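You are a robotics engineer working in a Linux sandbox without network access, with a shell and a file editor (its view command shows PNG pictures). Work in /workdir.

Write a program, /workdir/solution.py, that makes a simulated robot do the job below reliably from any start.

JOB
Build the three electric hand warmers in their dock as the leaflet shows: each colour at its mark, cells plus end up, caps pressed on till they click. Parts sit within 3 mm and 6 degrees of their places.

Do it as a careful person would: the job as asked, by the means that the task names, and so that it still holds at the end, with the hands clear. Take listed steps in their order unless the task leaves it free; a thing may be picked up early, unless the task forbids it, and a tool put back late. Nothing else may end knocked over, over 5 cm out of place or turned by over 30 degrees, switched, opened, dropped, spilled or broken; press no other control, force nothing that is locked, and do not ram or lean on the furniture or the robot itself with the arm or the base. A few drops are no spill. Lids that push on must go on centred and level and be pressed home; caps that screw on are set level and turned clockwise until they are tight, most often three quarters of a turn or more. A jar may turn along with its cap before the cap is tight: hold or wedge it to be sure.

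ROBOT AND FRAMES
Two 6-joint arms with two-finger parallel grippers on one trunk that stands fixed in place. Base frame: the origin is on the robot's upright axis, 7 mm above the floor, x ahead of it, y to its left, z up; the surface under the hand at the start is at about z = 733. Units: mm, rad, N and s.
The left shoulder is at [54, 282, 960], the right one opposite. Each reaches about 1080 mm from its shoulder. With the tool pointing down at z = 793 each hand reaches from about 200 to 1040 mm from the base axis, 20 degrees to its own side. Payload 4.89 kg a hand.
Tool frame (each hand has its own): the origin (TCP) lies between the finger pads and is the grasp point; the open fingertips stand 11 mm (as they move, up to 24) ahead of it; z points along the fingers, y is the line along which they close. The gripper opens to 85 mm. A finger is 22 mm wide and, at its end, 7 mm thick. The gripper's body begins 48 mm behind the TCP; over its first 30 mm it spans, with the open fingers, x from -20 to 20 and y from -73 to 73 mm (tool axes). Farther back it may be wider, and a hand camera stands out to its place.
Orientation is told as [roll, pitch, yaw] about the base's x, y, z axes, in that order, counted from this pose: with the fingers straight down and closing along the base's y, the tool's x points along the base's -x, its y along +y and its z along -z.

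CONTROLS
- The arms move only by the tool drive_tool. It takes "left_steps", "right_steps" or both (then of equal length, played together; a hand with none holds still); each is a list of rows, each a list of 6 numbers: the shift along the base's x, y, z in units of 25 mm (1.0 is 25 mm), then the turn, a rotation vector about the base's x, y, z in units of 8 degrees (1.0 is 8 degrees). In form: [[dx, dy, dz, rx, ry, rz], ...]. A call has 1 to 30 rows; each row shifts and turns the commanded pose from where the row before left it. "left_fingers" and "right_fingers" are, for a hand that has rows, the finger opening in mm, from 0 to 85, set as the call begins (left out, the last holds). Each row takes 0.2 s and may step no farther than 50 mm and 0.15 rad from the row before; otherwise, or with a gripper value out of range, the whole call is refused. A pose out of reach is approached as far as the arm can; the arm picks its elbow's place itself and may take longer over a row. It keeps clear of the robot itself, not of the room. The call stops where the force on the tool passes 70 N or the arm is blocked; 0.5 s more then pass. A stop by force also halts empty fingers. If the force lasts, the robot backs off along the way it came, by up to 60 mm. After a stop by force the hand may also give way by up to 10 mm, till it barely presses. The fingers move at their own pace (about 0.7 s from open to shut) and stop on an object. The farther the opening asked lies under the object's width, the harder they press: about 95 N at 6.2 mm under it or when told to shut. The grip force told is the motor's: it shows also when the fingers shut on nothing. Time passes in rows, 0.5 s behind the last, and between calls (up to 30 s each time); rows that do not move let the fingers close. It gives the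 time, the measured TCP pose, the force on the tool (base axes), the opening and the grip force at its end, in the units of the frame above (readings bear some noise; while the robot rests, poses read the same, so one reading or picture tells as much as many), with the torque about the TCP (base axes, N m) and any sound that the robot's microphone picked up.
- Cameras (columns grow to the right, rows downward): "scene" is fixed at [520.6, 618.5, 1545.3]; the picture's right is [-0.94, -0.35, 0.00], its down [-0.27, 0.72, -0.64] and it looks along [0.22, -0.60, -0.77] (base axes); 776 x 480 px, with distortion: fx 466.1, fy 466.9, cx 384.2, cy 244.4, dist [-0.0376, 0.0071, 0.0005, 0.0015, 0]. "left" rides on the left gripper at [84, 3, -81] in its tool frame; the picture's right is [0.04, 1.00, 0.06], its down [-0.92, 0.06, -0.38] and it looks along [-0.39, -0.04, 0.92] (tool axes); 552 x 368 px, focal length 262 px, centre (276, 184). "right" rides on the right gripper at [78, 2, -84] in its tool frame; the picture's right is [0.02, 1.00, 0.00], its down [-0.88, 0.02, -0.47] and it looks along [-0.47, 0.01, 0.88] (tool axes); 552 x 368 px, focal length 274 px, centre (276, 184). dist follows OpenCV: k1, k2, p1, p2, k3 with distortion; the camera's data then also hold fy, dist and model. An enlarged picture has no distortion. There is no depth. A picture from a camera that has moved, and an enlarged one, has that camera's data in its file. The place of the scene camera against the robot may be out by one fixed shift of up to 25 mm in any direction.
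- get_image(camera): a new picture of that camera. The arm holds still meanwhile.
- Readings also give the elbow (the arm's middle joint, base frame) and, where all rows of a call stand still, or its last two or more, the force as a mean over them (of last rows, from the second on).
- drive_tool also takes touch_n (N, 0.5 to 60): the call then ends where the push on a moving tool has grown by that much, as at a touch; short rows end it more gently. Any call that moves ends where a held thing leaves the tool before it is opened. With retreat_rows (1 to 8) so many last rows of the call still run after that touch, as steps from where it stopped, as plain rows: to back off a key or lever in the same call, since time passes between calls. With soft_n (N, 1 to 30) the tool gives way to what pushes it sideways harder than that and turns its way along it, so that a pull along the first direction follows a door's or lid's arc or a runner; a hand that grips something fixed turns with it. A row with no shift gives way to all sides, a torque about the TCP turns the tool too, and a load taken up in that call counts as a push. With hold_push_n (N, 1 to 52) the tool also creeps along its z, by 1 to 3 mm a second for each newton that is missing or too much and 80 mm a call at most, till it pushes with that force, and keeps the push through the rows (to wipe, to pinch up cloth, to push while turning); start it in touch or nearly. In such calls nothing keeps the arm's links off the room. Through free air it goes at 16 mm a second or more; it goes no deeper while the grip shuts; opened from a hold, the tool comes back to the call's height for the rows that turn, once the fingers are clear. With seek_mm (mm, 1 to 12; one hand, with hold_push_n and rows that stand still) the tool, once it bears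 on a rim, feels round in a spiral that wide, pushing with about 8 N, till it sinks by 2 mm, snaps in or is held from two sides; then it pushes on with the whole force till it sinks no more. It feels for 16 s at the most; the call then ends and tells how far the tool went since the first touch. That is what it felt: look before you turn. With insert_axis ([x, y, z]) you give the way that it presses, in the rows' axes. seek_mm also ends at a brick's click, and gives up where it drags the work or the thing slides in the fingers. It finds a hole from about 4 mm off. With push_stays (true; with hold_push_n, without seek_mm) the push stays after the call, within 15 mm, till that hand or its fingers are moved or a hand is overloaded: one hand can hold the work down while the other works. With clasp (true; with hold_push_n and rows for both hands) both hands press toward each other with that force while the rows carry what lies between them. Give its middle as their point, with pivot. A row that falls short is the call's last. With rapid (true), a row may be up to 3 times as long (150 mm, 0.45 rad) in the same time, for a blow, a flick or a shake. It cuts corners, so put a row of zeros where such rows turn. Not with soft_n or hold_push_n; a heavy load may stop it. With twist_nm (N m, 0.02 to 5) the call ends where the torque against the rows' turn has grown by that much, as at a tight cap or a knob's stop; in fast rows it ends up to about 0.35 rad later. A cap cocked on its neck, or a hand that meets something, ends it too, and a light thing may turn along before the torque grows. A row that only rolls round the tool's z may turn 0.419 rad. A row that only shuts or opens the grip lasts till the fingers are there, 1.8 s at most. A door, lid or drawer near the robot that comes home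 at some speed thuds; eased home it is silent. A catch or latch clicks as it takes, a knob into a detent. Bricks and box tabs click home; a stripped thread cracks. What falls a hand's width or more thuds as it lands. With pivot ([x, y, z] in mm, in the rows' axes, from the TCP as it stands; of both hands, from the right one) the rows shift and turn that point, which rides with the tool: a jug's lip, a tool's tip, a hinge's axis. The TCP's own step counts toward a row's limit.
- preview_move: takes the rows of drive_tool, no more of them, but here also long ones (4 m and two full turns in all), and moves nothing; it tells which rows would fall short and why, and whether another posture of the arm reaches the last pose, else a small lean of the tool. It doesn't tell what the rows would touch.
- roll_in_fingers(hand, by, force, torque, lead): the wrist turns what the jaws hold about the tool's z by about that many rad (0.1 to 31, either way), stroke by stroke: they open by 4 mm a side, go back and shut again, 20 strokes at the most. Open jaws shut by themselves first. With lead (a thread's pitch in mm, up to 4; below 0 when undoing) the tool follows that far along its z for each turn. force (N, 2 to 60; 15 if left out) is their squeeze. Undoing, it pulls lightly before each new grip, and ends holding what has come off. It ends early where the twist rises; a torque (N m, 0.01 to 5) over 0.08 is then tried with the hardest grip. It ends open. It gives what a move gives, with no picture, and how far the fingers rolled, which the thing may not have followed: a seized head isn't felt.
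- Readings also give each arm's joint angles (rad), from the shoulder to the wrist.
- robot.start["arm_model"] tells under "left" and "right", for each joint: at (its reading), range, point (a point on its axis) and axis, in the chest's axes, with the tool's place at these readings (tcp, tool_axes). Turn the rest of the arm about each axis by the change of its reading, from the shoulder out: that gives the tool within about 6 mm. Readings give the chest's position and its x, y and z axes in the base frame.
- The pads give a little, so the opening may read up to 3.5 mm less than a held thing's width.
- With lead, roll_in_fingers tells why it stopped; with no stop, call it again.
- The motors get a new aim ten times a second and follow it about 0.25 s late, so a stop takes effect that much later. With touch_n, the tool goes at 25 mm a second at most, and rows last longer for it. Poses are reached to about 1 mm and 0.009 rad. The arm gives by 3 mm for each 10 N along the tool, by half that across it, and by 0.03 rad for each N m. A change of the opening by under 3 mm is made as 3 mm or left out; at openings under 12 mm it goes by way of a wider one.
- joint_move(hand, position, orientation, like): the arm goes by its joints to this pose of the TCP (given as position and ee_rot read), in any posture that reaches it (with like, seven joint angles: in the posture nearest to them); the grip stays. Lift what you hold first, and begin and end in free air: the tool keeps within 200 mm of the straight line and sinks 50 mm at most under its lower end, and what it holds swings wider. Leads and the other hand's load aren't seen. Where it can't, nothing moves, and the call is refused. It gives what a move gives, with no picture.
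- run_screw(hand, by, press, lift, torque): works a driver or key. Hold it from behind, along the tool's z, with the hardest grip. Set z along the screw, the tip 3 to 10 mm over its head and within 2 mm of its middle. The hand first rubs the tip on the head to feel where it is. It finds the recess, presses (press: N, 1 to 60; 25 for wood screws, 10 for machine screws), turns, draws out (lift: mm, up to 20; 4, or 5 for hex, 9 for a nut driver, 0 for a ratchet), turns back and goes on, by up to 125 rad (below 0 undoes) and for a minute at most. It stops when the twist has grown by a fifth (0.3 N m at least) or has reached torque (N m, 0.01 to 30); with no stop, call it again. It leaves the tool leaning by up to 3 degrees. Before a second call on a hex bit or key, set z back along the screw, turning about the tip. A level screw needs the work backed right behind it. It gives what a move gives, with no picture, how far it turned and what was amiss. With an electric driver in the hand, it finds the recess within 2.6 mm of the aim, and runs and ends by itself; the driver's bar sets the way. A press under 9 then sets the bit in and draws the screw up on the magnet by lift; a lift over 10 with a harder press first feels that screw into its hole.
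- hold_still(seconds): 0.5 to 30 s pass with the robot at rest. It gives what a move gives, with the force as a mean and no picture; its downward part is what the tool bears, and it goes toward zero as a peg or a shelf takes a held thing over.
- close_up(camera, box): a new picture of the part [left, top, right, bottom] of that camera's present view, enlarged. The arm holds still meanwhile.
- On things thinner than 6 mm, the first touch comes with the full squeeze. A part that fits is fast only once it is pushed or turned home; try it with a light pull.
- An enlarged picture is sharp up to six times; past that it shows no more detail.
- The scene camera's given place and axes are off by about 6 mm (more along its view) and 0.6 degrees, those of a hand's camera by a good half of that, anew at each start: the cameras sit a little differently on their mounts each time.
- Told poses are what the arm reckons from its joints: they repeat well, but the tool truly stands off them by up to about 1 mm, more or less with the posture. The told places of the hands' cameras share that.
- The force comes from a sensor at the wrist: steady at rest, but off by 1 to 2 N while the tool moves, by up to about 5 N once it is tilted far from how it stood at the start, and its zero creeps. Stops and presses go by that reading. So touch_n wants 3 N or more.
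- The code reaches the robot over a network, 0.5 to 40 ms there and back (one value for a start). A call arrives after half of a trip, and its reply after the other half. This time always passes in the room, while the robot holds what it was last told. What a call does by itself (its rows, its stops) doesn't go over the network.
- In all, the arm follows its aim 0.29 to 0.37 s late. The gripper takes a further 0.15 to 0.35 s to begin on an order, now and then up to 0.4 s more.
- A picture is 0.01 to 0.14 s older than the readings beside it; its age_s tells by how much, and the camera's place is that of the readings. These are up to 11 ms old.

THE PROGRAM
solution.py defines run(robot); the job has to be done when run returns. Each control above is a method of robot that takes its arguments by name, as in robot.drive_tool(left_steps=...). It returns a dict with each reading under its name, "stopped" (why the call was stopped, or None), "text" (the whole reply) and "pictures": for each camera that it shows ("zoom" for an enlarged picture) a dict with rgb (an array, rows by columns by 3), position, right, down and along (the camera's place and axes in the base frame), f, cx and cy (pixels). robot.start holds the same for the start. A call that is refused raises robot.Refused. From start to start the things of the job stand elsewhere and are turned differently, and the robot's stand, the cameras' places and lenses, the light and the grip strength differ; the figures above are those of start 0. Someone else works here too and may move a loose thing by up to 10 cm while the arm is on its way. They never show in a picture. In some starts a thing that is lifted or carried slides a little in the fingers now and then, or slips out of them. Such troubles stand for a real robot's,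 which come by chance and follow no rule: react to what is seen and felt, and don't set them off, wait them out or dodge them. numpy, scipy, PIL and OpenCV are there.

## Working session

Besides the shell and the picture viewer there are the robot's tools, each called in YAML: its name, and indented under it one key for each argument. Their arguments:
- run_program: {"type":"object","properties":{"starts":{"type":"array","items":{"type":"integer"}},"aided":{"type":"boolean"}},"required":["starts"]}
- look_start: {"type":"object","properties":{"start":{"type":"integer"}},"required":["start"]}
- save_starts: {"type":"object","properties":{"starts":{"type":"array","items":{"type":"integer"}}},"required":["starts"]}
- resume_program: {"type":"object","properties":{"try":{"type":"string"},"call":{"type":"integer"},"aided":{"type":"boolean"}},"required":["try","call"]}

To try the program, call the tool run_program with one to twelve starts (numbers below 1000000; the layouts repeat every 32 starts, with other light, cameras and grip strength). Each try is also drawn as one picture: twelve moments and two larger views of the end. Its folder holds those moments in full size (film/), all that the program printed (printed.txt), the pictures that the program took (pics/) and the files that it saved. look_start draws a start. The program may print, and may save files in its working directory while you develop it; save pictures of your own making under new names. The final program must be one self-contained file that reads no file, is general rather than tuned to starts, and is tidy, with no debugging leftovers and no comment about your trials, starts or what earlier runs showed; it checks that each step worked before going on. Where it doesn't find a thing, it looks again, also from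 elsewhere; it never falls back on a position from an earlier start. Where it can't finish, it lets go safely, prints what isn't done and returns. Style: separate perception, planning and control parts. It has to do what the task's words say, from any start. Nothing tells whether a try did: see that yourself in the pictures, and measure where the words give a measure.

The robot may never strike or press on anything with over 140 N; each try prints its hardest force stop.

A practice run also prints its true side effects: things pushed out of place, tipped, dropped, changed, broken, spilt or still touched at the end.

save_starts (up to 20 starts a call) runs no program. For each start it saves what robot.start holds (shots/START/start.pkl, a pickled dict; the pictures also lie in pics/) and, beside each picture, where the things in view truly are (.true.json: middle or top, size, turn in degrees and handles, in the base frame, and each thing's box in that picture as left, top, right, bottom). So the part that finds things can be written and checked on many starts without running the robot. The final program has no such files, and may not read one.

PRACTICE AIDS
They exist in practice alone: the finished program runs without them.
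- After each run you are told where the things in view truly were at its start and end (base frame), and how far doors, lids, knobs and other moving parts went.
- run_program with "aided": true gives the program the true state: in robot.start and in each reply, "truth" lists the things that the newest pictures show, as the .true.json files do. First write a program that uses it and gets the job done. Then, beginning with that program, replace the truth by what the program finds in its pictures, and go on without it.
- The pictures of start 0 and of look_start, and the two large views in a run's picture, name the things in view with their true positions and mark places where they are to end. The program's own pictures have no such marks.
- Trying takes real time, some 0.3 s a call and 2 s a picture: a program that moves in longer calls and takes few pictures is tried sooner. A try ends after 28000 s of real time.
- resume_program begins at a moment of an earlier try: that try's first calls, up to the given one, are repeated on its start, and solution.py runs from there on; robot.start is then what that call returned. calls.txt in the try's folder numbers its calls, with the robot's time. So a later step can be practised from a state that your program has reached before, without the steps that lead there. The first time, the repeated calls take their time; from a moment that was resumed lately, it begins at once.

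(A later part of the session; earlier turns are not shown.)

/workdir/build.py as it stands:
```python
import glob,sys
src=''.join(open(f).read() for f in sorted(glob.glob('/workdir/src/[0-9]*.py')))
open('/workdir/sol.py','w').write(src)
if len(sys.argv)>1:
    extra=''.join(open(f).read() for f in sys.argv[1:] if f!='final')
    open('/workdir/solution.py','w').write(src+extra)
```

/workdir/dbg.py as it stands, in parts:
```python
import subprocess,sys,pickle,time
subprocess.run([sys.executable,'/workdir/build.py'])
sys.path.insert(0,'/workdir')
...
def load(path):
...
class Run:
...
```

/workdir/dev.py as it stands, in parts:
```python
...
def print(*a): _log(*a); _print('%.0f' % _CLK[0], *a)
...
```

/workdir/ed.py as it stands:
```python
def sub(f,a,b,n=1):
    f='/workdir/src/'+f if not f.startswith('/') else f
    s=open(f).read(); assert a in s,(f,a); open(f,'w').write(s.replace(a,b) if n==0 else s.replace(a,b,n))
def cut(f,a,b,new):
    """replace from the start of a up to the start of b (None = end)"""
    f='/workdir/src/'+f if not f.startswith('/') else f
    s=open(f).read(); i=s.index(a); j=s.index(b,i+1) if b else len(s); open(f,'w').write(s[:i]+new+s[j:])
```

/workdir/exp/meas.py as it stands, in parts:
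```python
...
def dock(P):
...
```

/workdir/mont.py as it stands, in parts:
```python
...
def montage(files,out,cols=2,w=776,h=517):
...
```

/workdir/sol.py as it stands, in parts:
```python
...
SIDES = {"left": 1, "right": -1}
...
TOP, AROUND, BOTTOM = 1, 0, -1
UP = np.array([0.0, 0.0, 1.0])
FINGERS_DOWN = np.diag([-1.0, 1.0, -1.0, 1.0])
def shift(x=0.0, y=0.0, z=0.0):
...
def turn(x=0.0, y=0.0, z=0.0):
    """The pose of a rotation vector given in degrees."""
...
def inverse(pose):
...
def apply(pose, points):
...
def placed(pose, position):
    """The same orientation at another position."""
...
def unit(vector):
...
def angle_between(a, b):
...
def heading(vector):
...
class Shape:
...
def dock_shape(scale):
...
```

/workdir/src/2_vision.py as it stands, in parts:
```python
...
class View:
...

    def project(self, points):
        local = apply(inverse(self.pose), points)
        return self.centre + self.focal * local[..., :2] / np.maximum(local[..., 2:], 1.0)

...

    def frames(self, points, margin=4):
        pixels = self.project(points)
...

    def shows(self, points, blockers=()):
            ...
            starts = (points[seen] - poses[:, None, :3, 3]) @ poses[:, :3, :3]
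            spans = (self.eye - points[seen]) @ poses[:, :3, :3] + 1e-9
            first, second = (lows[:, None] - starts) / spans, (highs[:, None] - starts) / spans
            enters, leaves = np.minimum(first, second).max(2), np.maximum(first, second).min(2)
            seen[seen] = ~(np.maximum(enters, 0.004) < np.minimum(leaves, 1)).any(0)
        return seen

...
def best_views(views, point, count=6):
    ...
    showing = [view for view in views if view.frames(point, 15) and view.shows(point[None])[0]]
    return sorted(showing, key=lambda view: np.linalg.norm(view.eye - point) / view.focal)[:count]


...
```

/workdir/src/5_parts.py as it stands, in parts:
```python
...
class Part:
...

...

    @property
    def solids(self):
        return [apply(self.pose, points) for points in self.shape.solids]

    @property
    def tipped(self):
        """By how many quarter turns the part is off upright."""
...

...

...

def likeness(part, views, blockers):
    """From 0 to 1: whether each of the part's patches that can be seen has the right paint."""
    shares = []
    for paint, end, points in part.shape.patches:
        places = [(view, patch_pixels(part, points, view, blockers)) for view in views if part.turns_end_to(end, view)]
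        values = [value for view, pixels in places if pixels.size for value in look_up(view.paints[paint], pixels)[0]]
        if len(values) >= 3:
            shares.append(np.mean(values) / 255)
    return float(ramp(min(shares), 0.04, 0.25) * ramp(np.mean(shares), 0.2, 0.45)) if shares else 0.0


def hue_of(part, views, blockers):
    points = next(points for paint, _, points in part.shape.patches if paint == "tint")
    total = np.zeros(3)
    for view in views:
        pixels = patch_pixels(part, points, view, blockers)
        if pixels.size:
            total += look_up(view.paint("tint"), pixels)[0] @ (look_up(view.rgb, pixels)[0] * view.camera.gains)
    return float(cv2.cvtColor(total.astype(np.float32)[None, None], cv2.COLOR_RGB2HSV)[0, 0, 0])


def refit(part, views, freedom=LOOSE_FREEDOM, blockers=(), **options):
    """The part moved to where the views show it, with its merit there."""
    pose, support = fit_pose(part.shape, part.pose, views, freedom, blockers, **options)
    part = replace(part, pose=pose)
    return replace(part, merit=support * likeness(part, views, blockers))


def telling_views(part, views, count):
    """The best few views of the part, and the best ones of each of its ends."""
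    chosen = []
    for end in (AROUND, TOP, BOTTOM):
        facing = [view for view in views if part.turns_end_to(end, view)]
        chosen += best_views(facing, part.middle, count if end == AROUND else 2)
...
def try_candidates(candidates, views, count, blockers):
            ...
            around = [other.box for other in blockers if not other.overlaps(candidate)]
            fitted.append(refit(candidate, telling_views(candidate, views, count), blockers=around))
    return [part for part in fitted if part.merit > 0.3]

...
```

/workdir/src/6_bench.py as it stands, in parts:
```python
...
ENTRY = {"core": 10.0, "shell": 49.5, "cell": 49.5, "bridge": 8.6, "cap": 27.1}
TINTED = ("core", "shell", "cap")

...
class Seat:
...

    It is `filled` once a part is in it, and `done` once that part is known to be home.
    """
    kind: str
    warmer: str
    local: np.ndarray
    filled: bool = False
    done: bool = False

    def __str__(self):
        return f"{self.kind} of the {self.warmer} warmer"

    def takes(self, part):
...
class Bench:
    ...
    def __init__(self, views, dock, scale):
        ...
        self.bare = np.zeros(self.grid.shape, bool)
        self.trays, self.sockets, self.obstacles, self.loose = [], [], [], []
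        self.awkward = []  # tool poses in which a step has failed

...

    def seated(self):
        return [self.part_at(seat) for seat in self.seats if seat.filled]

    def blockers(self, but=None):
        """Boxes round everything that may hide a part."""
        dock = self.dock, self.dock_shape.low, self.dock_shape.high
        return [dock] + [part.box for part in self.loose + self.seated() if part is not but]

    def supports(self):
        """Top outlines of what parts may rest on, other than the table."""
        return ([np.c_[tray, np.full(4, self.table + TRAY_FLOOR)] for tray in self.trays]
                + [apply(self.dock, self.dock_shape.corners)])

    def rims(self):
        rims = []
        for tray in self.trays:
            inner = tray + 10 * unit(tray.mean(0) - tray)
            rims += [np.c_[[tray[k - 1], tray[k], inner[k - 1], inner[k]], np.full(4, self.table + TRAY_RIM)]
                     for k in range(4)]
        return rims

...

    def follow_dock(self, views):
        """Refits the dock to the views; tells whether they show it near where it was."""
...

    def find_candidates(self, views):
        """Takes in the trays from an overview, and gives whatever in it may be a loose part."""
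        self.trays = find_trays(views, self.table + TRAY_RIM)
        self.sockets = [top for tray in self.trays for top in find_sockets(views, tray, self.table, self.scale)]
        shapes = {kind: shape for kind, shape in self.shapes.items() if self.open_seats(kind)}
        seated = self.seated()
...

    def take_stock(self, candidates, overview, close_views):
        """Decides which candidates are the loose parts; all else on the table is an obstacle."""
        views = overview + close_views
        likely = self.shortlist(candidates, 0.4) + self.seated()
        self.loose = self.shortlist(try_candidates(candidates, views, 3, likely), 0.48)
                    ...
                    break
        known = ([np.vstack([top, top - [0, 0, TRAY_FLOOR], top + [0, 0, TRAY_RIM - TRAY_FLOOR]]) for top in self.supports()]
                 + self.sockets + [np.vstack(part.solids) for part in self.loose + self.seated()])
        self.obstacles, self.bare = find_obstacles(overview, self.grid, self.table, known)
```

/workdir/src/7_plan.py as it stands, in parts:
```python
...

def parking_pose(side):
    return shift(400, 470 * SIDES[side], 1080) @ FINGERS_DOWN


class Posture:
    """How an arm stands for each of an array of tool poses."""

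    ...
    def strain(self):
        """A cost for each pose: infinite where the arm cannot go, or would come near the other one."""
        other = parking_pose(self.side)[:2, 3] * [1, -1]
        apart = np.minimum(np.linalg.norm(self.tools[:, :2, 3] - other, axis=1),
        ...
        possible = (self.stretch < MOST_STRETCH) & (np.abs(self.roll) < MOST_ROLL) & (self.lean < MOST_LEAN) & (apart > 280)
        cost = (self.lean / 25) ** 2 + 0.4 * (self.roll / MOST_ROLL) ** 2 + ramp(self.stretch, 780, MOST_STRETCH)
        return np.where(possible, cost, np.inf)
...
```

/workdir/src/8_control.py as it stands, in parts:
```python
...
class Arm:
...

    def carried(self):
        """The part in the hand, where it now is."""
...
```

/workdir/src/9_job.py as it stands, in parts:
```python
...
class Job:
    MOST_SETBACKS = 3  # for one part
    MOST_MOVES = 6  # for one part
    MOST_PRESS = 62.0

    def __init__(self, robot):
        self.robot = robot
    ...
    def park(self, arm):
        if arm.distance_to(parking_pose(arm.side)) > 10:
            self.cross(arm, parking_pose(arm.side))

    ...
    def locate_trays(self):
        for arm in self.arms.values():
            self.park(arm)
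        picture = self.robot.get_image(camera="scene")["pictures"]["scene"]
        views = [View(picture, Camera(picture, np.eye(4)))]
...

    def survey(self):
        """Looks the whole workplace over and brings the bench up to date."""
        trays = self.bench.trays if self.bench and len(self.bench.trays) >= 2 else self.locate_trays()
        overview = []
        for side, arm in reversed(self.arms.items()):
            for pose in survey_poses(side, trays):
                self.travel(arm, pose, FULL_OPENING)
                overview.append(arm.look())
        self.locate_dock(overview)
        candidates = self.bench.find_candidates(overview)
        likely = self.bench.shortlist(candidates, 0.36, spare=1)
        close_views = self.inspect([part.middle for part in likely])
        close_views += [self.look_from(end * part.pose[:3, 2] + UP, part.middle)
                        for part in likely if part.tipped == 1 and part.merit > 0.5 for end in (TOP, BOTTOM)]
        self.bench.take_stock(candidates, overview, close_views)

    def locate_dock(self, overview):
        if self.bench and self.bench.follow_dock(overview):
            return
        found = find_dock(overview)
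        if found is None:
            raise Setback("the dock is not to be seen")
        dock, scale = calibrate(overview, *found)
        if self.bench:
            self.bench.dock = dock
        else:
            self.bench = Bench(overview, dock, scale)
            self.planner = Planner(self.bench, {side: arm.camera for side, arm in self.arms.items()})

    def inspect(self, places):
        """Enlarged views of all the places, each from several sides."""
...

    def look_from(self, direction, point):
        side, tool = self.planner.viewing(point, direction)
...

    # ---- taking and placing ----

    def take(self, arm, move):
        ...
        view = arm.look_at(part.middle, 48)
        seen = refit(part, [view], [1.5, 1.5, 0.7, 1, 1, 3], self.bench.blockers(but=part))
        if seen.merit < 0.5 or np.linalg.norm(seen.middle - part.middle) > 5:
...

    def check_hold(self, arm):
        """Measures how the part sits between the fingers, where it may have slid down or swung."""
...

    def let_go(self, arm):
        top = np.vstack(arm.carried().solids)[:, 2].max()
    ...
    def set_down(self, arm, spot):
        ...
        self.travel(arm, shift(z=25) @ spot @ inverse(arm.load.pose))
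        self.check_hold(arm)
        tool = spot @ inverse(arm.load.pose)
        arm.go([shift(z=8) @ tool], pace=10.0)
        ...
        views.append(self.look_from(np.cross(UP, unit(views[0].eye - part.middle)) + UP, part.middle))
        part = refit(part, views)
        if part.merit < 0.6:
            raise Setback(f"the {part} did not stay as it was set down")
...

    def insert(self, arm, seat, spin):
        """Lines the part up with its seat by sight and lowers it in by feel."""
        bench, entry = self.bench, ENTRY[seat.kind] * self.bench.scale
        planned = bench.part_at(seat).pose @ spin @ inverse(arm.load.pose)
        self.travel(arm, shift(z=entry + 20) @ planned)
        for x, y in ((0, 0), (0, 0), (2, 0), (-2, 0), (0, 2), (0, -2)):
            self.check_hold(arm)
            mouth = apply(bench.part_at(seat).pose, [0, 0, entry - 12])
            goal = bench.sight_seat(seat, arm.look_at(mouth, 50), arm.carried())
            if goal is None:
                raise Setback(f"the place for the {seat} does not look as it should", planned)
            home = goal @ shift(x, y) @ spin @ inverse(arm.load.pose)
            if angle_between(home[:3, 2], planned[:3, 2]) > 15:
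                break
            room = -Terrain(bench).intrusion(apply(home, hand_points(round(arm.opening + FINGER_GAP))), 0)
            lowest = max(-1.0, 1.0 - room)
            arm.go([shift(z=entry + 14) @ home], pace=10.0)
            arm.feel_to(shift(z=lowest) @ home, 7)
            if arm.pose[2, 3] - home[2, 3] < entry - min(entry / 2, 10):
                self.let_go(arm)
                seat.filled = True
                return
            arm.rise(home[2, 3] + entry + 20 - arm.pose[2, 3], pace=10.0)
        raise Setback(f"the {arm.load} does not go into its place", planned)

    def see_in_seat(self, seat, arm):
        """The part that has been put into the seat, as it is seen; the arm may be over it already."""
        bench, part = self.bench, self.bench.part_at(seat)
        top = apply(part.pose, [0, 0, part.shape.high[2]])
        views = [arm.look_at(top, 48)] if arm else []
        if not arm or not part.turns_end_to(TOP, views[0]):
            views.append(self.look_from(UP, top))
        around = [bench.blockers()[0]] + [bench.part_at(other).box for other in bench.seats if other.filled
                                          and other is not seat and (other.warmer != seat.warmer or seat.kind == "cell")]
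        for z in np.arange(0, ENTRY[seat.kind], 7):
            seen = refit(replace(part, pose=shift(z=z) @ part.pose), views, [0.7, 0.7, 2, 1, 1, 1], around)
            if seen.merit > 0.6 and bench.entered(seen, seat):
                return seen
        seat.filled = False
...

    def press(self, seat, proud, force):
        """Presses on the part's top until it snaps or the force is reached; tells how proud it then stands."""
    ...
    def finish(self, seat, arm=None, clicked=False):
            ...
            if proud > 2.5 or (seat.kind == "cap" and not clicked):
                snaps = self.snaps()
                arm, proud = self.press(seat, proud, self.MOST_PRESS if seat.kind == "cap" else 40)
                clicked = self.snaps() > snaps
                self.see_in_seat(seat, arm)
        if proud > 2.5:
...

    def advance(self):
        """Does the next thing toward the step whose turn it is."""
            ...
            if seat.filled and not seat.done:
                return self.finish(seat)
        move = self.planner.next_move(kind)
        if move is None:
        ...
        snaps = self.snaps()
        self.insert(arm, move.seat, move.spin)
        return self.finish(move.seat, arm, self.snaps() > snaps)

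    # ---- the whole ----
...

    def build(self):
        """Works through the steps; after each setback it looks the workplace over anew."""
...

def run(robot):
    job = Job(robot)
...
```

```bash
cd /workdir && cp -r src tmp/src011 && cat > tmp/e1.py <<'E'
import sys; sys.path.insert(0,'/workdir')
from ed import *
# ---- vision
sub('2_vision.py','''    def project(self, points):
''','''    def moved(self, change):
        view = copy.copy(self)
        view.tool = change @ self.tool
        view.gripper = [(view.tool, low, high) for _, low, high in self.gripper]
        return view

    def project(self, points):
''')
sub('2_vision.py','''            spans = (self.eye - points[seen]) @ poses[:, :3, :3] + 1e-9
            first, second = (lows[:, None] - starts) / spans, (highs[:, None] - starts) / spans
            enters, leaves = np.minimum(first, second).max(2), np.maximum(first, second).min(2)
            seen[seen] = ~(np.maximum(enters, 0.004) < np.minimum(leaves, 1)).any(0)
''','''            ways = unit(self.eye - points[seen]) @ poses[:, :3, :3] + 1e-9
            first, second = (lows[:, None] - starts) / ways, (highs[:, None] - starts) / ways
            enters, leaves = np.minimum(first, second).max(2), np.maximum(first, second).min(2)
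            seen[seen] = ~(np.maximum(enters, 0.8) < leaves).any(0)
''')
# ---- parts
cut('5_parts.py','def likeness(','def hue_of(','''def likeness(part, views, blockers):
    """From 0 to 1: whether those of the part's patches that can be seen have the right paint.

    The ends of a lying part may be in deep shade, so they only tip the balance.
    """
    firm, faint = [], []
    for paint, end, points in part.shape.patches:
        facing = [view for view in views if part.turns_end_to(end, view)]
        places = [(view, patch_pixels(part, points, view, blockers)) for view in facing]
        samples = [(value / 255, view.detail_at(part.middle) ** 2)
                   for view, pixels in places if pixels.size for value in look_up(view.paints[paint], pixels)[0]]
        if len(samples) >= 3:
            values, weights = zip(*samples)
            (faint if end != AROUND and part.tipped == 1 else firm).append(np.average(values, weights=weights))
    if not firm:
        return 0.0
    return float(ramp(min(firm), 0.04, 0.25) * ramp(np.mean(firm), 0.2, 0.45) * (0.6 + 0.4 * np.mean(faint or 1)))


''')
cut('5_parts.py','def refit(','def telling_views(','''def refit(part, views, freedom=LOOSE_FREEDOM, blockers=(), **options):
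    """The part moved to where the views show its edges, with their support as its merit."""
    pose, support = fit_pose(part.shape, part.pose, views, freedom, blockers, **options)
    return replace(part, pose=pose, merit=support)


def judged(part, views, blockers=()):
    """The fitted part, with a merit that also takes in its paint."""
    return replace(part, merit=part.merit * likeness(part, views, blockers))


''')
sub('5_parts.py','''            fitted.append(refit(candidate, telling_views(candidate, views, count), blockers=around))
''','''            telling = telling_views(candidate, views, count)
            fitted.append(judged(refit(candidate, telling, blockers=around), telling, around))
''')
sub('2_vision.py','''    def frames(self''','''    def detail_at(self, point):
        """Pixels for each mm."""
        return self.focal / np.linalg.norm(self.eye - point)

    def frames(self''')
sub('2_vision.py','key=lambda view: np.linalg.norm(view.eye - point) / view.focal)','key=lambda view: -view.detail_at(point))')
# ---- bench
sub('6_bench.py','''TINTED = (''','''MATES = {"shell": "core", "cell": "core", "bridge": "cell", "cap": "bridge"}
TINTED = (''')
sub('6_bench.py','''    It is `filled` once a part is in it, and `done` once that part is known to be home.
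    """
    kind: str
    warmer: str
    local: np.ndarray
    filled: bool = False
    done: bool = False
''','''    It is `filled` once a part is in it, and `done` once that part is known to be home.
    `offset` tells how far from its ideal place that part was last seen.
    """
    kind: str
    warmer: str
    local: np.ndarray
    offset: np.ndarray = None
    filled: bool = False
    clicked: bool = False
    done: bool = False
''')
cut('6_bench.py','    def follow_dock(','    def find_candidates(','''    def aim_for(self, seat):
        """The seat's pose, shifted toward where the parts that it goes onto really sit."""
        offsets = [other.offset for other in self.seats if other.warmer == seat.warmer and other.kind == MATES.get(seat.kind)]
        return shift(*0.7 * np.mean(offsets or [UP], 0)[:2]) @ self.dock @ seat.local

    def registered(self, views, blockers):
        """Those of the views that show the dock with what is fast in it, each moved to fit that exactly."""
        fast = [seat for seat in self.seats if seat.done and seat.kind in TINTED]
        pieces = [(self.dock_shape, np.eye(4))] + [(self.shapes[seat.kind], seat.local) for seat in fast]
        shape = Shape([apply(local, points) for piece, local in pieces for points in piece.solids],
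                      [apply(local, points) for piece, local in pieces for points in piece.lines])
        others = self.loose + [self.part_at(seat) for seat in self.seats if seat.filled and seat not in fast]
        fits = [fit_pose(shape, self.dock, [view], [1, 1, 1, 0.3, 0.3, 0.3], blockers + [part.box for part in others],
                         frame=view.pose, reaches=(4 + np.linalg.norm(view.eye - self.dock[:3, 3]) / 60, 4, 1.5))
                for view in views]
        return [view.moved(self.dock @ inverse(pose)) for view, (pose, support) in zip(views, fits) if support > 0.45]

    def find_trays(self, views):
        self.trays = find_trays(views, self.table + TRAY_RIM)
        self.sockets = [top for tray in self.trays for top in find_sockets(views, tray, self.table, self.scale)]

''')
sub('6_bench.py','''        """Takes in the trays from an overview, and gives whatever in it may be a loose part."""
        self.trays = find_trays(views, self.table + TRAY_RIM)
        self.sockets = [top for tray in self.trays for top in find_sockets(views, tray, self.table, self.scale)]
''','''        """Whatever in an overview may be a loose part."""
''')
# ---- plan
cut('7_plan.py','def parking_pose(','class Posture:','''def parking_pose(side):
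    """Out of the other arm's way, with the camera on the middle of the table."""
    return shift(430, 470 * SIDES[side], 1080) @ turn(z=-50 * SIDES[side]) @ turn(y=-40) @ FINGERS_DOWN


''')
E
python3 tmp/e1.py && cat > tmp/t20.py <<'E'
from dbg import *
for side in SIDES:
    for p in [(430,470,1080),(480,470,1080),(500,450,1120)]:
        P=Posture(side,placed(parking_pose(side),np.multiply(p,[1,SIDES[side],1]))[None]); print(side,p,P.bearing,P.stretch,P.roll,P.lean); 
    print(P.spine[0].round())
for n in '1234567':
    r=Run('011_start'+n); print(n,r.dock[:3,3],heading(r.dock[:3,0]))
E
PYTHONPATH=. python3 tmp/t20.py
```

```text
Traceback (most recent call last):
  File "/workdir/tmp/t20.py", line 1, in <module>
    from dbg import *
  File "/workdir/dbg.py", line 4, in <module>
    from sol import *
  File "/workdir/sol.py", line 13, in <module>
    import cv2
ModuleNotFoundError: No module named 'cv2'
```

```bash
cd /workdir && echo $PYTHONPATH; cat > py <<'E'
#!/bin/bash
cd /workdir; PYTHONPATH=$PYTHONPATH:/workdir exec python3 "$@"
E
chmod +x py; ./py tmp/t20.py
```

```text
left (430, 470, 1080) [56.94] [381.01] [-111.68] [40.]
left (480, 470, 1080) [49.59] [397.72] [-102.44] [40.]
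left (500, 450, 1120) [44.84] [430.11] [-96.31] [40.]
[[ 419.  547. 1271.]
 [ 400.  569. 1305.]
 [ 365.  534. 1309.]
 [ 329.  499. 1312.]
 [ 282.  546. 1312.]
 [ 235.  594. 1312.]
 [ 189.  548. 1320.]
 [ 143.  502. 1328.]
 [  97.  457. 1336.]
 [  51.  411. 1344.]
 [   5.  365. 1352.]
 [ -41.  319. 1360.]]
right (430, 470, 1080) [-56.94] [381.01] [111.68] [40.]
right (480, 470, 1080) [-49.59] [397.72] [102.44] [40.]
right (500, 450, 1120) [-44.84] [430.11] [96.31] [40.]
[[ 419. -547. 1271.]
 [ 400. -569. 1305.]
 [ 365. -534. 1309.]
 [ 329. -499. 1312.]
 [ 282. -546. 1312.]
 [ 235. -594. 1312.]
 [ 189. -548. 1320.]
 [ 143. -502. 1328.]
 [  97. -457. 1336.]
 [  51. -411. 1344.]
 [   5. -365. 1352.]
 [ -41. -319. 1360.]]
1 [846.38   5.4  770.2 ] -70.38830879596303
2 [857.    51.37 758.59] -110.13121546212308
3 [877.66   9.13 766.37] -35.92176205372414
4 [854.71  93.52 759.47] -18.330131504904216
5 [847.59  -4.97 765.68] -95.06488491609227
6 [841.92 -73.73 753.96] -42.8762650755402
7 [834.19 -83.01 770.6 ] -136.75007796571907
```

```bash
cd /workdir && cat > tmp/e2.py <<'E'
from ed import *
sub('7_plan.py','shift(430, 470 * SIDES[side], 1080)','shift(470, 480 * SIDES[side], 1080)')
cut('7_plan.py','        other = parking_pose(self.side)','        cost = (self.lean','''        parked = parking_pose(self.side)[:2, 3] * [1, -1]
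        apart = np.linalg.norm(np.hstack([self.spine, self.tools[:, None, :3, 3]])[..., :2] - parked, axis=2).min(1)
        possible = (self.stretch < MOST_STRETCH) & (np.abs(self.roll) < MOST_ROLL) & (self.lean < MOST_LEAN) & (apart > 220)
''')
E
python3 tmp/e2.py; ./lg 011_start4 0 9999 150 | grep -n -i "setback\|MOVE" | head -30; grep obst runs/011_start*/log.txt | cut -c1-330
```

```text
4: 120.4 MOVE #115 ('pink coreU m0.89 [853.3 391.3 775. ] y163 t0', 'left', 'cost 1.1 w 46.6 tilt 0', 'core of the pink warmer') cpu 0.3
11: 149.4 MOVE #129 ('teal coreU m0.91 [804.4 358.4 775. ] y171 t0', 'left', 'cost 0.6 w 24.8 tilt 0', 'core of the teal warmer') cpu 0.2
17: 169.3 MOVE #142 ('purple coreU m0.92 [851.4 467.3 775. ] y86 t0', 'left', 'cost 1.7 w 24.8 tilt 16', 'core of the purple warmer') cpu 0.1
23: 190.7 MOVE #155 ('pink shellU m0.96 [819.5 291.3 764.4] y41 t0', 'left', 'cost 1.2 w 30.6 tilt 0', 'shell of the pink warmer') cpu 0.4
29: 209.0 MOVE #168 ('teal shellU m0.91 [751.3 412.9 764.6] y132 t0', 'left', 'cost 1.2 w 30.6 tilt 0', 'shell of the teal warmer') cpu 0.2
35: 229.6 MOVE #181 ('purple shellU m0.89 [892.7 333.1 764.3] y53 t0', 'left', 'cost 2.1 w 30.6 tilt 16', 'shell of the purple warmer') cpu 0.1
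41: 248.5 MOVE #194 ('cellU m0.90 [ 880.9 -159.7 774.6] y49 t0', 'right', 'cost 1.1 w 18.5 tilt 8', 'cell of the pink warmer') cpu 1.6
47: 275.3 MOVE #208 ('cellU m0.92 [ 944.3 -249.5 774.4] y39 t0', 'right', 'cost 1.9 w 18.5 tilt 8', 'cell of the pink warmer') cpu 1.3
53: 297.3 MOVE #221 ('cellU m0.92 [ 964. -185.6 774.4] y58 t0', 'right', 'cost 2.3 w 18.5 tilt 16', 'cell of the teal warmer') cpu 0.8
59: 318.1 MOVE #234 ('cellU m0.90 [ 955.2 -219.6 774.8] y33 t0', 'right', 'cost 4.0 w 18.5 tilt 24', 'cell of the purple warmer') cpu 0.6
65: 338.1 MOVE #247 ('cellU m0.95 [1023. -226.4 774.8] y118 t0', 'right', 'cost 9.7 w 18.5 tilt 45', 'cell of the teal warmer') cpu 1.1
71: 358.4 MOVE #260 None cpu 0.9
72: 358.4 Setback: no cell is to be found where it can be taken.
75: 466.1 MOVE #348 ('cellU m0.79 [1020.6 -190.1 774.5] y-1 t0', 'right', 'cost 8.7 w 18.5 tilt 24', array([ 602., -132., 735.])) cpu 0.9
80: 494.0 MOVE #362 ('cellU m0.92 [ 602.7 -131.8 768.3] y-2 t0', 'left', 'cost 2.9 w 18.5 tilt 16', 'cell of the purple warmer') cpu 0.5
86: 521.3 MOVE #376 ('bridgeU m0.98 [ 731.6 -158.1 743.4] y42 t0', 'left', 'cost 3.1 w 24.2 tilt 0', 'bridge of the teal warmer') cpu 0.2
92: 540.2 MOVE #389 ('bridgeU m0.86 [ 791.8 -248.6 743.1] y119 t0', 'right', 'cost 4.7 w 46.2 tilt 8', 'bridge of the pink warmer') cpu 0.2
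98: 564.8 MOVE #403 ('bridgeU m0.93 [ 840.9 -218.7 749.2] y135 t0', 'left', 'cost 7.6 w 24.2 tilt 24', 'bridge of the purple warmer') cpu 0.6
104: 590.2 MOVE #417 ('pink capU m0.87 [665.4 436.9 758.5] y-3 t0', 'left', 'cost 1.2 w 30.6 tilt 0', 'cap of the pink warmer') cpu 0.4
114: 618.6 MOVE #437 ('teal capU m0.95 [697.4 358.9 758.2] y140 t0', 'left', 'cost 1.2 w 30.6 tilt 0', 'cap of the teal warmer') cpu 0.2
124: 647.0 MOVE #458 ('purple capU m0.98 [735.8 277.3 758.3] y45 t0', 'left', 'cost 2.3 w 30.6 tilt 16', 'cap of the purple warmer') cpu 0.1
runs/011_start1/log.txt:   obst [([568, -327], 265, 78), ([699, -69], 265, 206)]
runs/011_start1/log.txt:   obst [([567, -329], 146, 79), ([699, -69], 265, 206)]
runs/011_start1/log.txt:   obst [([568, -329], 165, 80), ([698, -69], 265, 201)]
runs/011_start1/log.txt:   obst [([567, -329], 265, 82), ([698, -69], 265, 200)]
runs/011_start2/log.txt:   obst [([955, -551], 265, 635), ([1050, 329], 135, 75)]
runs/011_start2/log.txt:   obst [([956, -548], 265, 562), ([1046, 330], 145, 66), ([1160, 513], 265, 172)]
runs/011_start2/log.txt:   obst [([976, -546], 265, 580), ([1051, 328], 145, 86), ([1160, 517], 265, 183)]
runs/011_start3/log.txt:   obst [([603, -235], 125, 57), ([1153, 504], 265, 430)]
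runs/011_start3/log.txt:   obst [([604, -234], 125, 59), ([1153, 504], 265, 432)]
runs/011_start4/log.txt:   obst [([612, -367], 265, 411), ([638, 654], 65, 92), ([950, 725], 265, 15)]
runs/011_start4/log.txt:   obst [([608, -368], 165, 405), ([641, 654], 65, 87), ([962, 725], 265, 29)]
runs/011_start5/log.txt:   obst [([728, -381], 55, 83)]
runs/011_start5/log.txt:   obst [([729, -382], 55, 90)]
runs/011_start5/log.txt:   obst []
runs/011_start6/log.txt:   obst []
runs/011_start6/log.txt:   obst []
runs/011_start7/log.txt:   obst [([499, -399], 135, 59), ([596, 449], 135, 106), ([605, 380], 25, 19), ([678, -10], 265, 268)]
runs/011_start7/log.txt:   obst [([500, -398], 135, 56), ([602, 432], 145, 219), ([678, -10], 265, 270)]
runs/011_start9/log.txt:   obst [([504, -667], 265, 195), ([726, 369], 235, 56), ([1147, 113], 25, 20), ([1191, 175], 265, 112), ([1211, 93], 105, 15)]
runs/011_start9/log.txt:   obst [([617, -734], 265, 636), ([724, 370], 225, 56), ([1141, 116], 25, 15), ([1191, 176], 125, 110)]
runs/011_start9/log.txt:   obst [([501, -674], 265, 262), ([708, -776], 265, 279), ([725, 372], 225, 58), ([887, -527], 45, 123), ([1191, 180], 105, 96)]
```

```bash
cd /workdir && grep -A22 "stock #115" runs/011_start4/log.txt | head -22 | cut -c1-150; python3 - <<'E'
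import cv2
from mont import montage
ims=[cv2.imread(f'runs/011_start{n}/pics/003_scene.png') for n in (4,1,7,9)]
montage(ims,'tmp/m.png',2,776,480)
E
```

```text
 120.4 stock #115 18 of 18 zooms 41 cpu 4.8 
   purple coreU m0.92 [851.4 467.3 775. ] y86 t0
   teal coreU m0.91 [804.4 358.4 775. ] y171 t0
   pink coreU m0.89 [853.3 391.3 775. ] y163 t0
   pink shellU m0.96 [819.5 291.3 764.4] y41 t0
   teal shellU m0.91 [751.3 412.9 764.6] y132 t0
   purple shellU m0.89 [892.7 333.1 764.3] y53 t0
   cellU m0.95 [1023.  -226.4  774.8] y118 t0
   cellU m0.92 [ 964.  -185.6  774.4] y58 t0
   cellU m0.92 [ 944.3 -249.5  774.4] y39 t0
   cellU m0.90 [ 955.2 -219.6  774.8] y33 t0
   cellU m0.90 [ 880.9 -159.7  774.6] y49 t0
   cellU m0.80 [1020.2 -190.1  774.8] y58 t0
   bridgeU m0.98 [ 731.9 -158.1  743.5] y42 t0
   bridgeU m0.92 [ 841.2 -218.6  749.4] y135 t0
   bridgeU m0.89 [ 792.1 -248.6  743.2] y119 t0
   purple capU m0.88 [735.7 277.4 758.7] y45 t0
   pink capU m0.86 [665.5 437.  758.8] y-4 t0
   teal capU m0.85 [697.6 358.8 758. ] y140 t0 
   obst [([612, -367], 265, 411), ([638, 654], 65, 92), ([950, 725], 265, 15)]
 120.4 MOVE #115 ('pink coreU m0.89 [853.3 391.3 775. ] y163 t0', 'left', 'cost 1.1 w 46.6 tilt 0', 'core of the pink warmer') cpu 0.3
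 133.2    fit #118 core m0.89 d [ 0.4 -0.2  0.1] [-0.5 -0.2  0.1]
```

View /workdir/tmp/m.png

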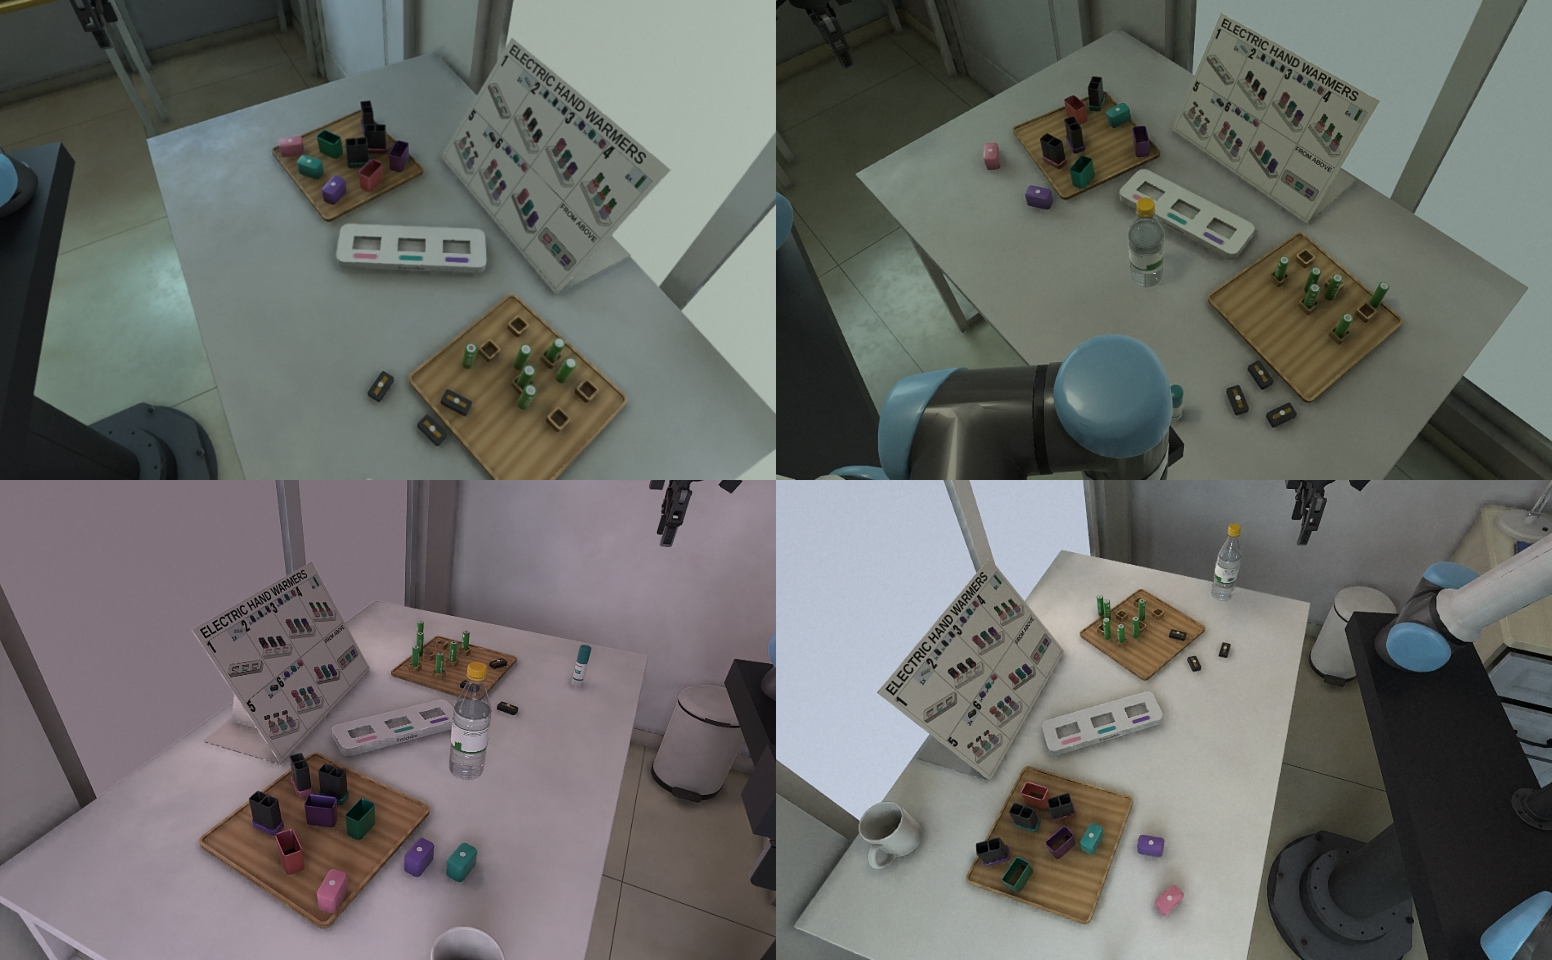

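```bash
cd /workdir && cat > tmp/e3.py <<'E'
from ed import *
# ---- bench
cut('6_bench.py','    def blockers(','    def supports(','''    def blockers(self, but=None):
        """Boxes round everything that may hide a loose part."""
        dock = self.dock, self.dock_shape.low, self.dock_shape.high
        return [dock] + [part.box for part in self.loose + self.seated() if part is not but]

    def seat_blockers(self, seat):
        """Boxes round everything that may hide the part in a seat."""
        others = [self.part_at(other) for other in self.seats
                  if other.filled and other is not seat and (other.warmer != seat.warmer or seat.kind == "cell")]
        return self.blockers()[:1] + [part.box for part in others + self.loose] + self.obstacle_boxes()

    def obstacle_boxes(self):
        """Boxes round the obstacles, except for the leaflet, which stands behind the work."""
        return [(np.eye(4), np.r_[top[:, :2].min(0), self.table], top.max(0))
                for top in self.obstacles if top[:, 0].mean() < self.dock[0, 3]]

''')
sub('6_bench.py','''        fits = [fit_pose(shape, self.dock, [view], [1, 1, 1, 0.3, 0.3, 0.3], blockers + [part.box for part in others],
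                         frame=view.pose, reaches=(4 + np.linalg.norm(view.eye - self.dock[:3, 3]) / 60, 4, 1.5))
                for view in views]
''','''        blockers = blockers + [part.box for part in others] + self.obstacle_boxes()
        fits = [fit_pose(shape, self.dock, [view], [1, 1, 1, 0.3, 0.3, 0.3], blockers, frame=view.pose,
                         reaches=(4 + np.linalg.norm(view.eye - self.dock[:3, 3]) / 60, 4, 1.5)) for view in views]
''')
sub('6_bench.py','''    def take_stock(self, candidates, overview, close_views):
        """Decides which candidates are the loose parts; all else on the table is an obstacle."""
        views = overview + close_views
''','''    def take_stock(self, candidates, views):
        """Decides which candidates are the loose parts."""
''')
sub('6_bench.py','''                    break
        known = (''','''                    break

    def map_obstacles(self, views):
        known = (''')
sub('6_bench.py','find_obstacles(overview, self.grid','find_obstacles(views, self.grid')
# ---- job
sub('9_job.py','''            self.cross(arm, parking_pose(arm.side))''','''            self.cross(arm, parking_pose(arm.side), FULL_OPENING)''')
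cut('9_job.py','    def survey(','    def inspect(','''    def survey(self):
        """Looks the whole workplace over, starting with both arms parked, and brings the bench up to date."""
        far_views = [arm.look() for arm in self.arms.values()]
        trays = self.bench.trays if self.bench else self.locate_trays()
        overview = []
        for side, arm in reversed(self.arms.items()):
            for pose in survey_poses(side, trays):
                self.travel(arm, pose, FULL_OPENING)
                overview.append(arm.look())
        if not self.bench:
            self.locate_fixtures(overview)
        candidates = self.bench.find_candidates(overview)
        likely = self.bench.shortlist(candidates, 0.36, spare=1)
        close_views = self.inspect([part.middle for part in likely])
        close_views += [self.look_from(end * part.pose[:3, 2] + UP, part.middle)
                        for part in likely if part.tipped == 1 and part.merit > 0.45 for end in (TOP, BOTTOM)]
        self.bench.take_stock(candidates, overview + close_views)
        self.bench.map_obstacles(overview + far_views)

    def locate_fixtures(self, overview):
        found = find_dock(overview)
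        if found is None:
            raise Setback("the dock is not to be seen")
        bench = Bench(overview, *calibrate(overview, *found))
        if len(bench.trays) < 2:
            raise Setback("the trays are not to be seen")
        self.bench, self.planner = bench, Planner(bench, {side: arm.camera for side, arm in self.arms.items()})

''')
sub('9_job.py','''        for arm in self.arms.values():
            self.park(arm)
        picture =''','''        picture =''')
cut('6_bench.py','    def find_trays(','    def find_candidates(','')
sub('6_bench.py','''        self.trays, self.sockets, self.obstacles, self.loose = [], [], [], []
''','''        self.trays = find_trays(views, self.table + TRAY_RIM)
        self.sockets = [top for tray in self.trays for top in find_sockets(views, tray, self.table, scale)]
        self.obstacles, self.loose = [], []
''')
sub('9_job.py','''    # ---- taking and placing ----
''','''    def watch(self, arm, point):
        """Exact views of a point over the dock, by the arm that is there and by the parked one."""
        other = next(other for other in self.arms.values() if other is not arm)
        blockers = arm.boxes() + [arm.carried().box] * bool(arm.load) if arm.load else arm.boxes()
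        return self.bench.registered([arm.look_at(point, 60), other.look_at(point, 60)], blockers)

    # ---- taking and placing ----
''')
sub('9_job.py','blockers = arm.boxes() + [arm.carried().box] * bool(arm.load) if arm.load else arm.boxes()','blockers = arm.boxes() + ([arm.carried().box] if arm.load else [])')
sub('9_job.py','[1.5, 1.5, 0.7, 1, 1, 3]','[1.5, 1.5, 0.7, 0.3, 0.3, 3]')
cut('9_job.py','    def check_hold(','    def let_go(','''    def check_hold(self, arm, views):
        """Measures how the part sits between the fingers, where it may have slid down or swung."""
        held = arm.carried()
        pinch = shift(*apply(arm.pose, [0, 0, fingertip(arm.opening) - 6])) @ turn(z=heading(arm.pose[:3, 1]) - 90)
        blockers = arm.boxes() + self.bench.blockers() + self.bench.obstacle_boxes()
        slid, swung = (refit(held, views, freedom, blockers, frame=pinch, reaches=(16, 8, 4, 2, 1))
                       for freedom in ([0.7, 0.7, 6, 0.3, 0.6, 0.3], [4, 0.7, 6, 0.3, 10, 0.3]))
        seen = swung if swung.merit > slid.merit + 0.08 else slid
        if seen.merit < 0.45:
            raise Setback(f"the {held} does not sit in the fingers as it should")
        arm.load.pose = inverse(arm.pose) @ seen.pose

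''')
sub('9_job.py','''        self.check_hold(arm)
        tool = spot''','''        self.check_hold(arm, [arm.look_at(arm.carried().middle, 50)])
        tool = spot''')
sub('9_job.py','''        part = refit(part, views)
        if part.merit < 0.6:''','''        part = judged(refit(part, views), views)
        if part.merit < 0.5:''')
cut('9_job.py','    def insert(','    def press(','''    def insert(self, arm, seat, spin):
        """Lines the part up with its seat by sight and lowers it in by feel.

        A cap gets a single try, since a miss may have upset the bridge under it.
        """
        goal, entry = self.bench.aim_for(seat), ENTRY[seat.kind] * self.bench.scale
        planned = goal @ spin @ inverse(arm.load.pose)
        self.travel(arm, shift(z=entry + 18) @ planned)
        for x, y in [(0, 0)] + [(0, 0), (1.5, 0), (-1.5, 0), (0, 1.5), (0, -1.5)] * (seat.kind != "cap"):
            self.check_hold(arm, self.watch(arm, apply(goal, [0, 0, entry + 10])))
            home = goal @ shift(x, y) @ spin @ inverse(arm.load.pose)
            if angle_between(home[:3, 2], planned[:3, 2]) > 15:
                break
            room = -Terrain(self.bench).intrusion(apply(home, hand_points(round(arm.opening + FINGER_GAP))), 0)
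            arm.go([shift(z=entry + 10) @ home], pace=10.0)
            snaps = arm.snaps
            arm.feel_to(shift(z=max(-1.0, 1.0 - room)) @ home, 7)
            if arm.pose[2, 3] - home[2, 3] < entry - min(entry / 2, 14):
                self.let_go(arm)
                seat.filled, seat.clicked = True, arm.snaps > snaps
                return
            arm.rise(home[2, 3] + entry + 18 - arm.pose[2, 3], pace=10.0)
        raise Setback(f"the {arm.load} does not go into its place", planned)

    def check_seat(self, seat, arm):
        """Sees that the part is in its seat, with the arm over it; tells how proud it stands."""
        bench, part = self.bench, self.bench.part_at(seat)
        views = self.watch(arm, part.top - 15 * UP)
        blockers = arm.boxes() + bench.seat_blockers(seat)
        seen = max((refit(replace(part, pose=shift(z=z) @ part.pose), views, [0.7, 0.7, 2, 1, 1, 1], blockers)
                    for z in np.arange(0, ENTRY[seat.kind], 7)), key=lambda fit: fit.merit)
        if seen.merit < 0.55 or not bench.entered(seen, seat):
            seat.filled = False
            raise Setback(f"the {seat} is not in its place")
        seat.offset = seen.top - part.top
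        return seat.offset[2]

''')
cut('9_job.py','    def press(','    def advance(','''    def press(self, seat, force):
        """Presses on the part's top until it snaps or the force is reached; tells which arm did."""
        part = self.bench.part_at(seat)
        opening = {"shell": part.shape.size[1] - 4, "cap": 12.0}.get(seat.kind, 0.0)
        yaws = heading(part.pose[:3, 0]) + np.arange(0, 360, 180 if seat.kind == "shell" else 15)
        plan = self.planner.pressing(part.top, opening, yaws)
        if plan is None:
            raise Setback(f"the {seat} cannot be reached from above")
        arm, tool = self.arms[plan[0]], plan[1]
        self.travel(arm, shift(z=seat.offset[2] + 20) @ tool, opening)
        arm.go([shift(z=seat.offset[2] + 8) @ tool], pace=10.0)
        snaps, unloaded = arm.snaps, arm.force[2]
        arm.feel_to(shift(z=-3) @ tool, 5)
        for _ in range(30):
            push = arm.force[2] - unloaded
            if arm.snaps > snaps or push > force - 3 or arm.pose[2, 3] < tool[2, 3] - 4:
                break
            arm.rise(-np.clip((force - push) / 3, 1, 3.5), pace=2.0)
        arm.rise(push / 2 + 25, pace=12.0)
        seat.clicked |= arm.snaps > snaps
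        return arm

    def finish(self, seat, arm):
        """Sees that the part is home, pressing it where it is not; a cap is pressed until it clicks."""
        proud = self.check_seat(seat, arm)
        for _ in range(2):
            if proud > self.MOST_PROUD or (seat.kind == "cap" and not seat.clicked):
                proud = self.check_seat(seat, self.press(seat, self.MOST_PRESS))
        if proud > 2.8:
            raise Setback(f"the {seat} does not go home")
        if seat.kind == "cap" and not seat.clicked:
            print(f"The {seat} is pressed fully down, but no click was heard.")
        seat.done = True

''')
sub('9_job.py','''    MOST_PRESS = 62.0
''','''    MOST_PRESS = 62.0
    MOST_PROUD = 1.8
''')
sub('9_job.py','''                return self.finish(seat)
''','''                return self.finish(seat, self.face(UP, self.bench.part_at(seat).top))
''')
sub('9_job.py','''        snaps = self.snaps()
        self.insert(arm, move.seat, move.spin)
        return self.finish(move.seat, arm, self.snaps() > snaps)
''','''        self.insert(arm, move.seat, move.spin)
        return self.finish(move.seat, arm)
''')
cut('9_job.py','    def look_from(','    def watch(','''    def face(self, direction, point):
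        """Brings an arm to where it sees the point from about that direction; tells which arm."""
        side, tool = self.planner.viewing(point, direction)
        self.travel(self.arms[side], tool, FULL_OPENING)
        return self.arms[side]

    def look_from(self, direction, point):
        return self.face(direction, point).look_at(point, 50)

''')
sub('5_parts.py','''    @property
    def box(self):''','''    @property
    def top(self):
        return apply(self.pose, self.shape.high * UP)

    @property
    def box(self):''')
sub('8_control.py','''    def carried(self):''','''    def boxes(self):
        """Boxes round the hand, where it now is."""
        return [(self.pose, *box) for box in gripper_boxes(self.opening)]

    def carried(self):''')
cut('9_job.py','    def build(','def run(','''    def progress(self):
        return len(self.bench.seated()) if self.bench else 0

    def build(self):
        """Works through the steps; after each setback it looks the workplace over anew."""
        setbacks = collections.Counter()
        while setbacks[self.progress()] <= self.MOST_SETBACKS + 1:
            try:
                self.withdraw()
                if not self.undone() or setbacks[self.progress()] >= self.MOST_SETBACKS:
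                    return
                self.survey()
                moves = collections.Counter()
                while self.undone():
                    moves[self.progress()] += 1
                    if moves[self.progress()] > self.MOST_MOVES:
                        raise Setback(f"no {self.bench.step()} gets any nearer to its place")
                    self.advance()
            except (Setback, self.robot.Refused) as setback:
                print(f"Setback: {setback}.")
                setbacks[self.progress()] += 1
                if self.bench:
                    self.bench.doubt(getattr(setback, "tool", None))


''')
sub('6_bench.py','''    def seated(self):''','''    def doubt(self, tool):
        """After a setback its tool pose is shunned, and bridges that lie open have to be seen again."""
        if tool is not None:
            self.awkward.append(tool)
        uncapped = [seat.warmer for seat in self.open_seats("cap")]
        for seat in self.seats:
            seat.done &= not (seat.kind == "bridge" and seat.warmer in uncapped)

    def seated(self):''')
sub('9_job.py','MOST_SETBACKS = 3','MOST_SETBACKS = 5')
E
./py tmp/e3.py; python3 build.py; python3 -c "import sol"
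```

```text
(no output)
```

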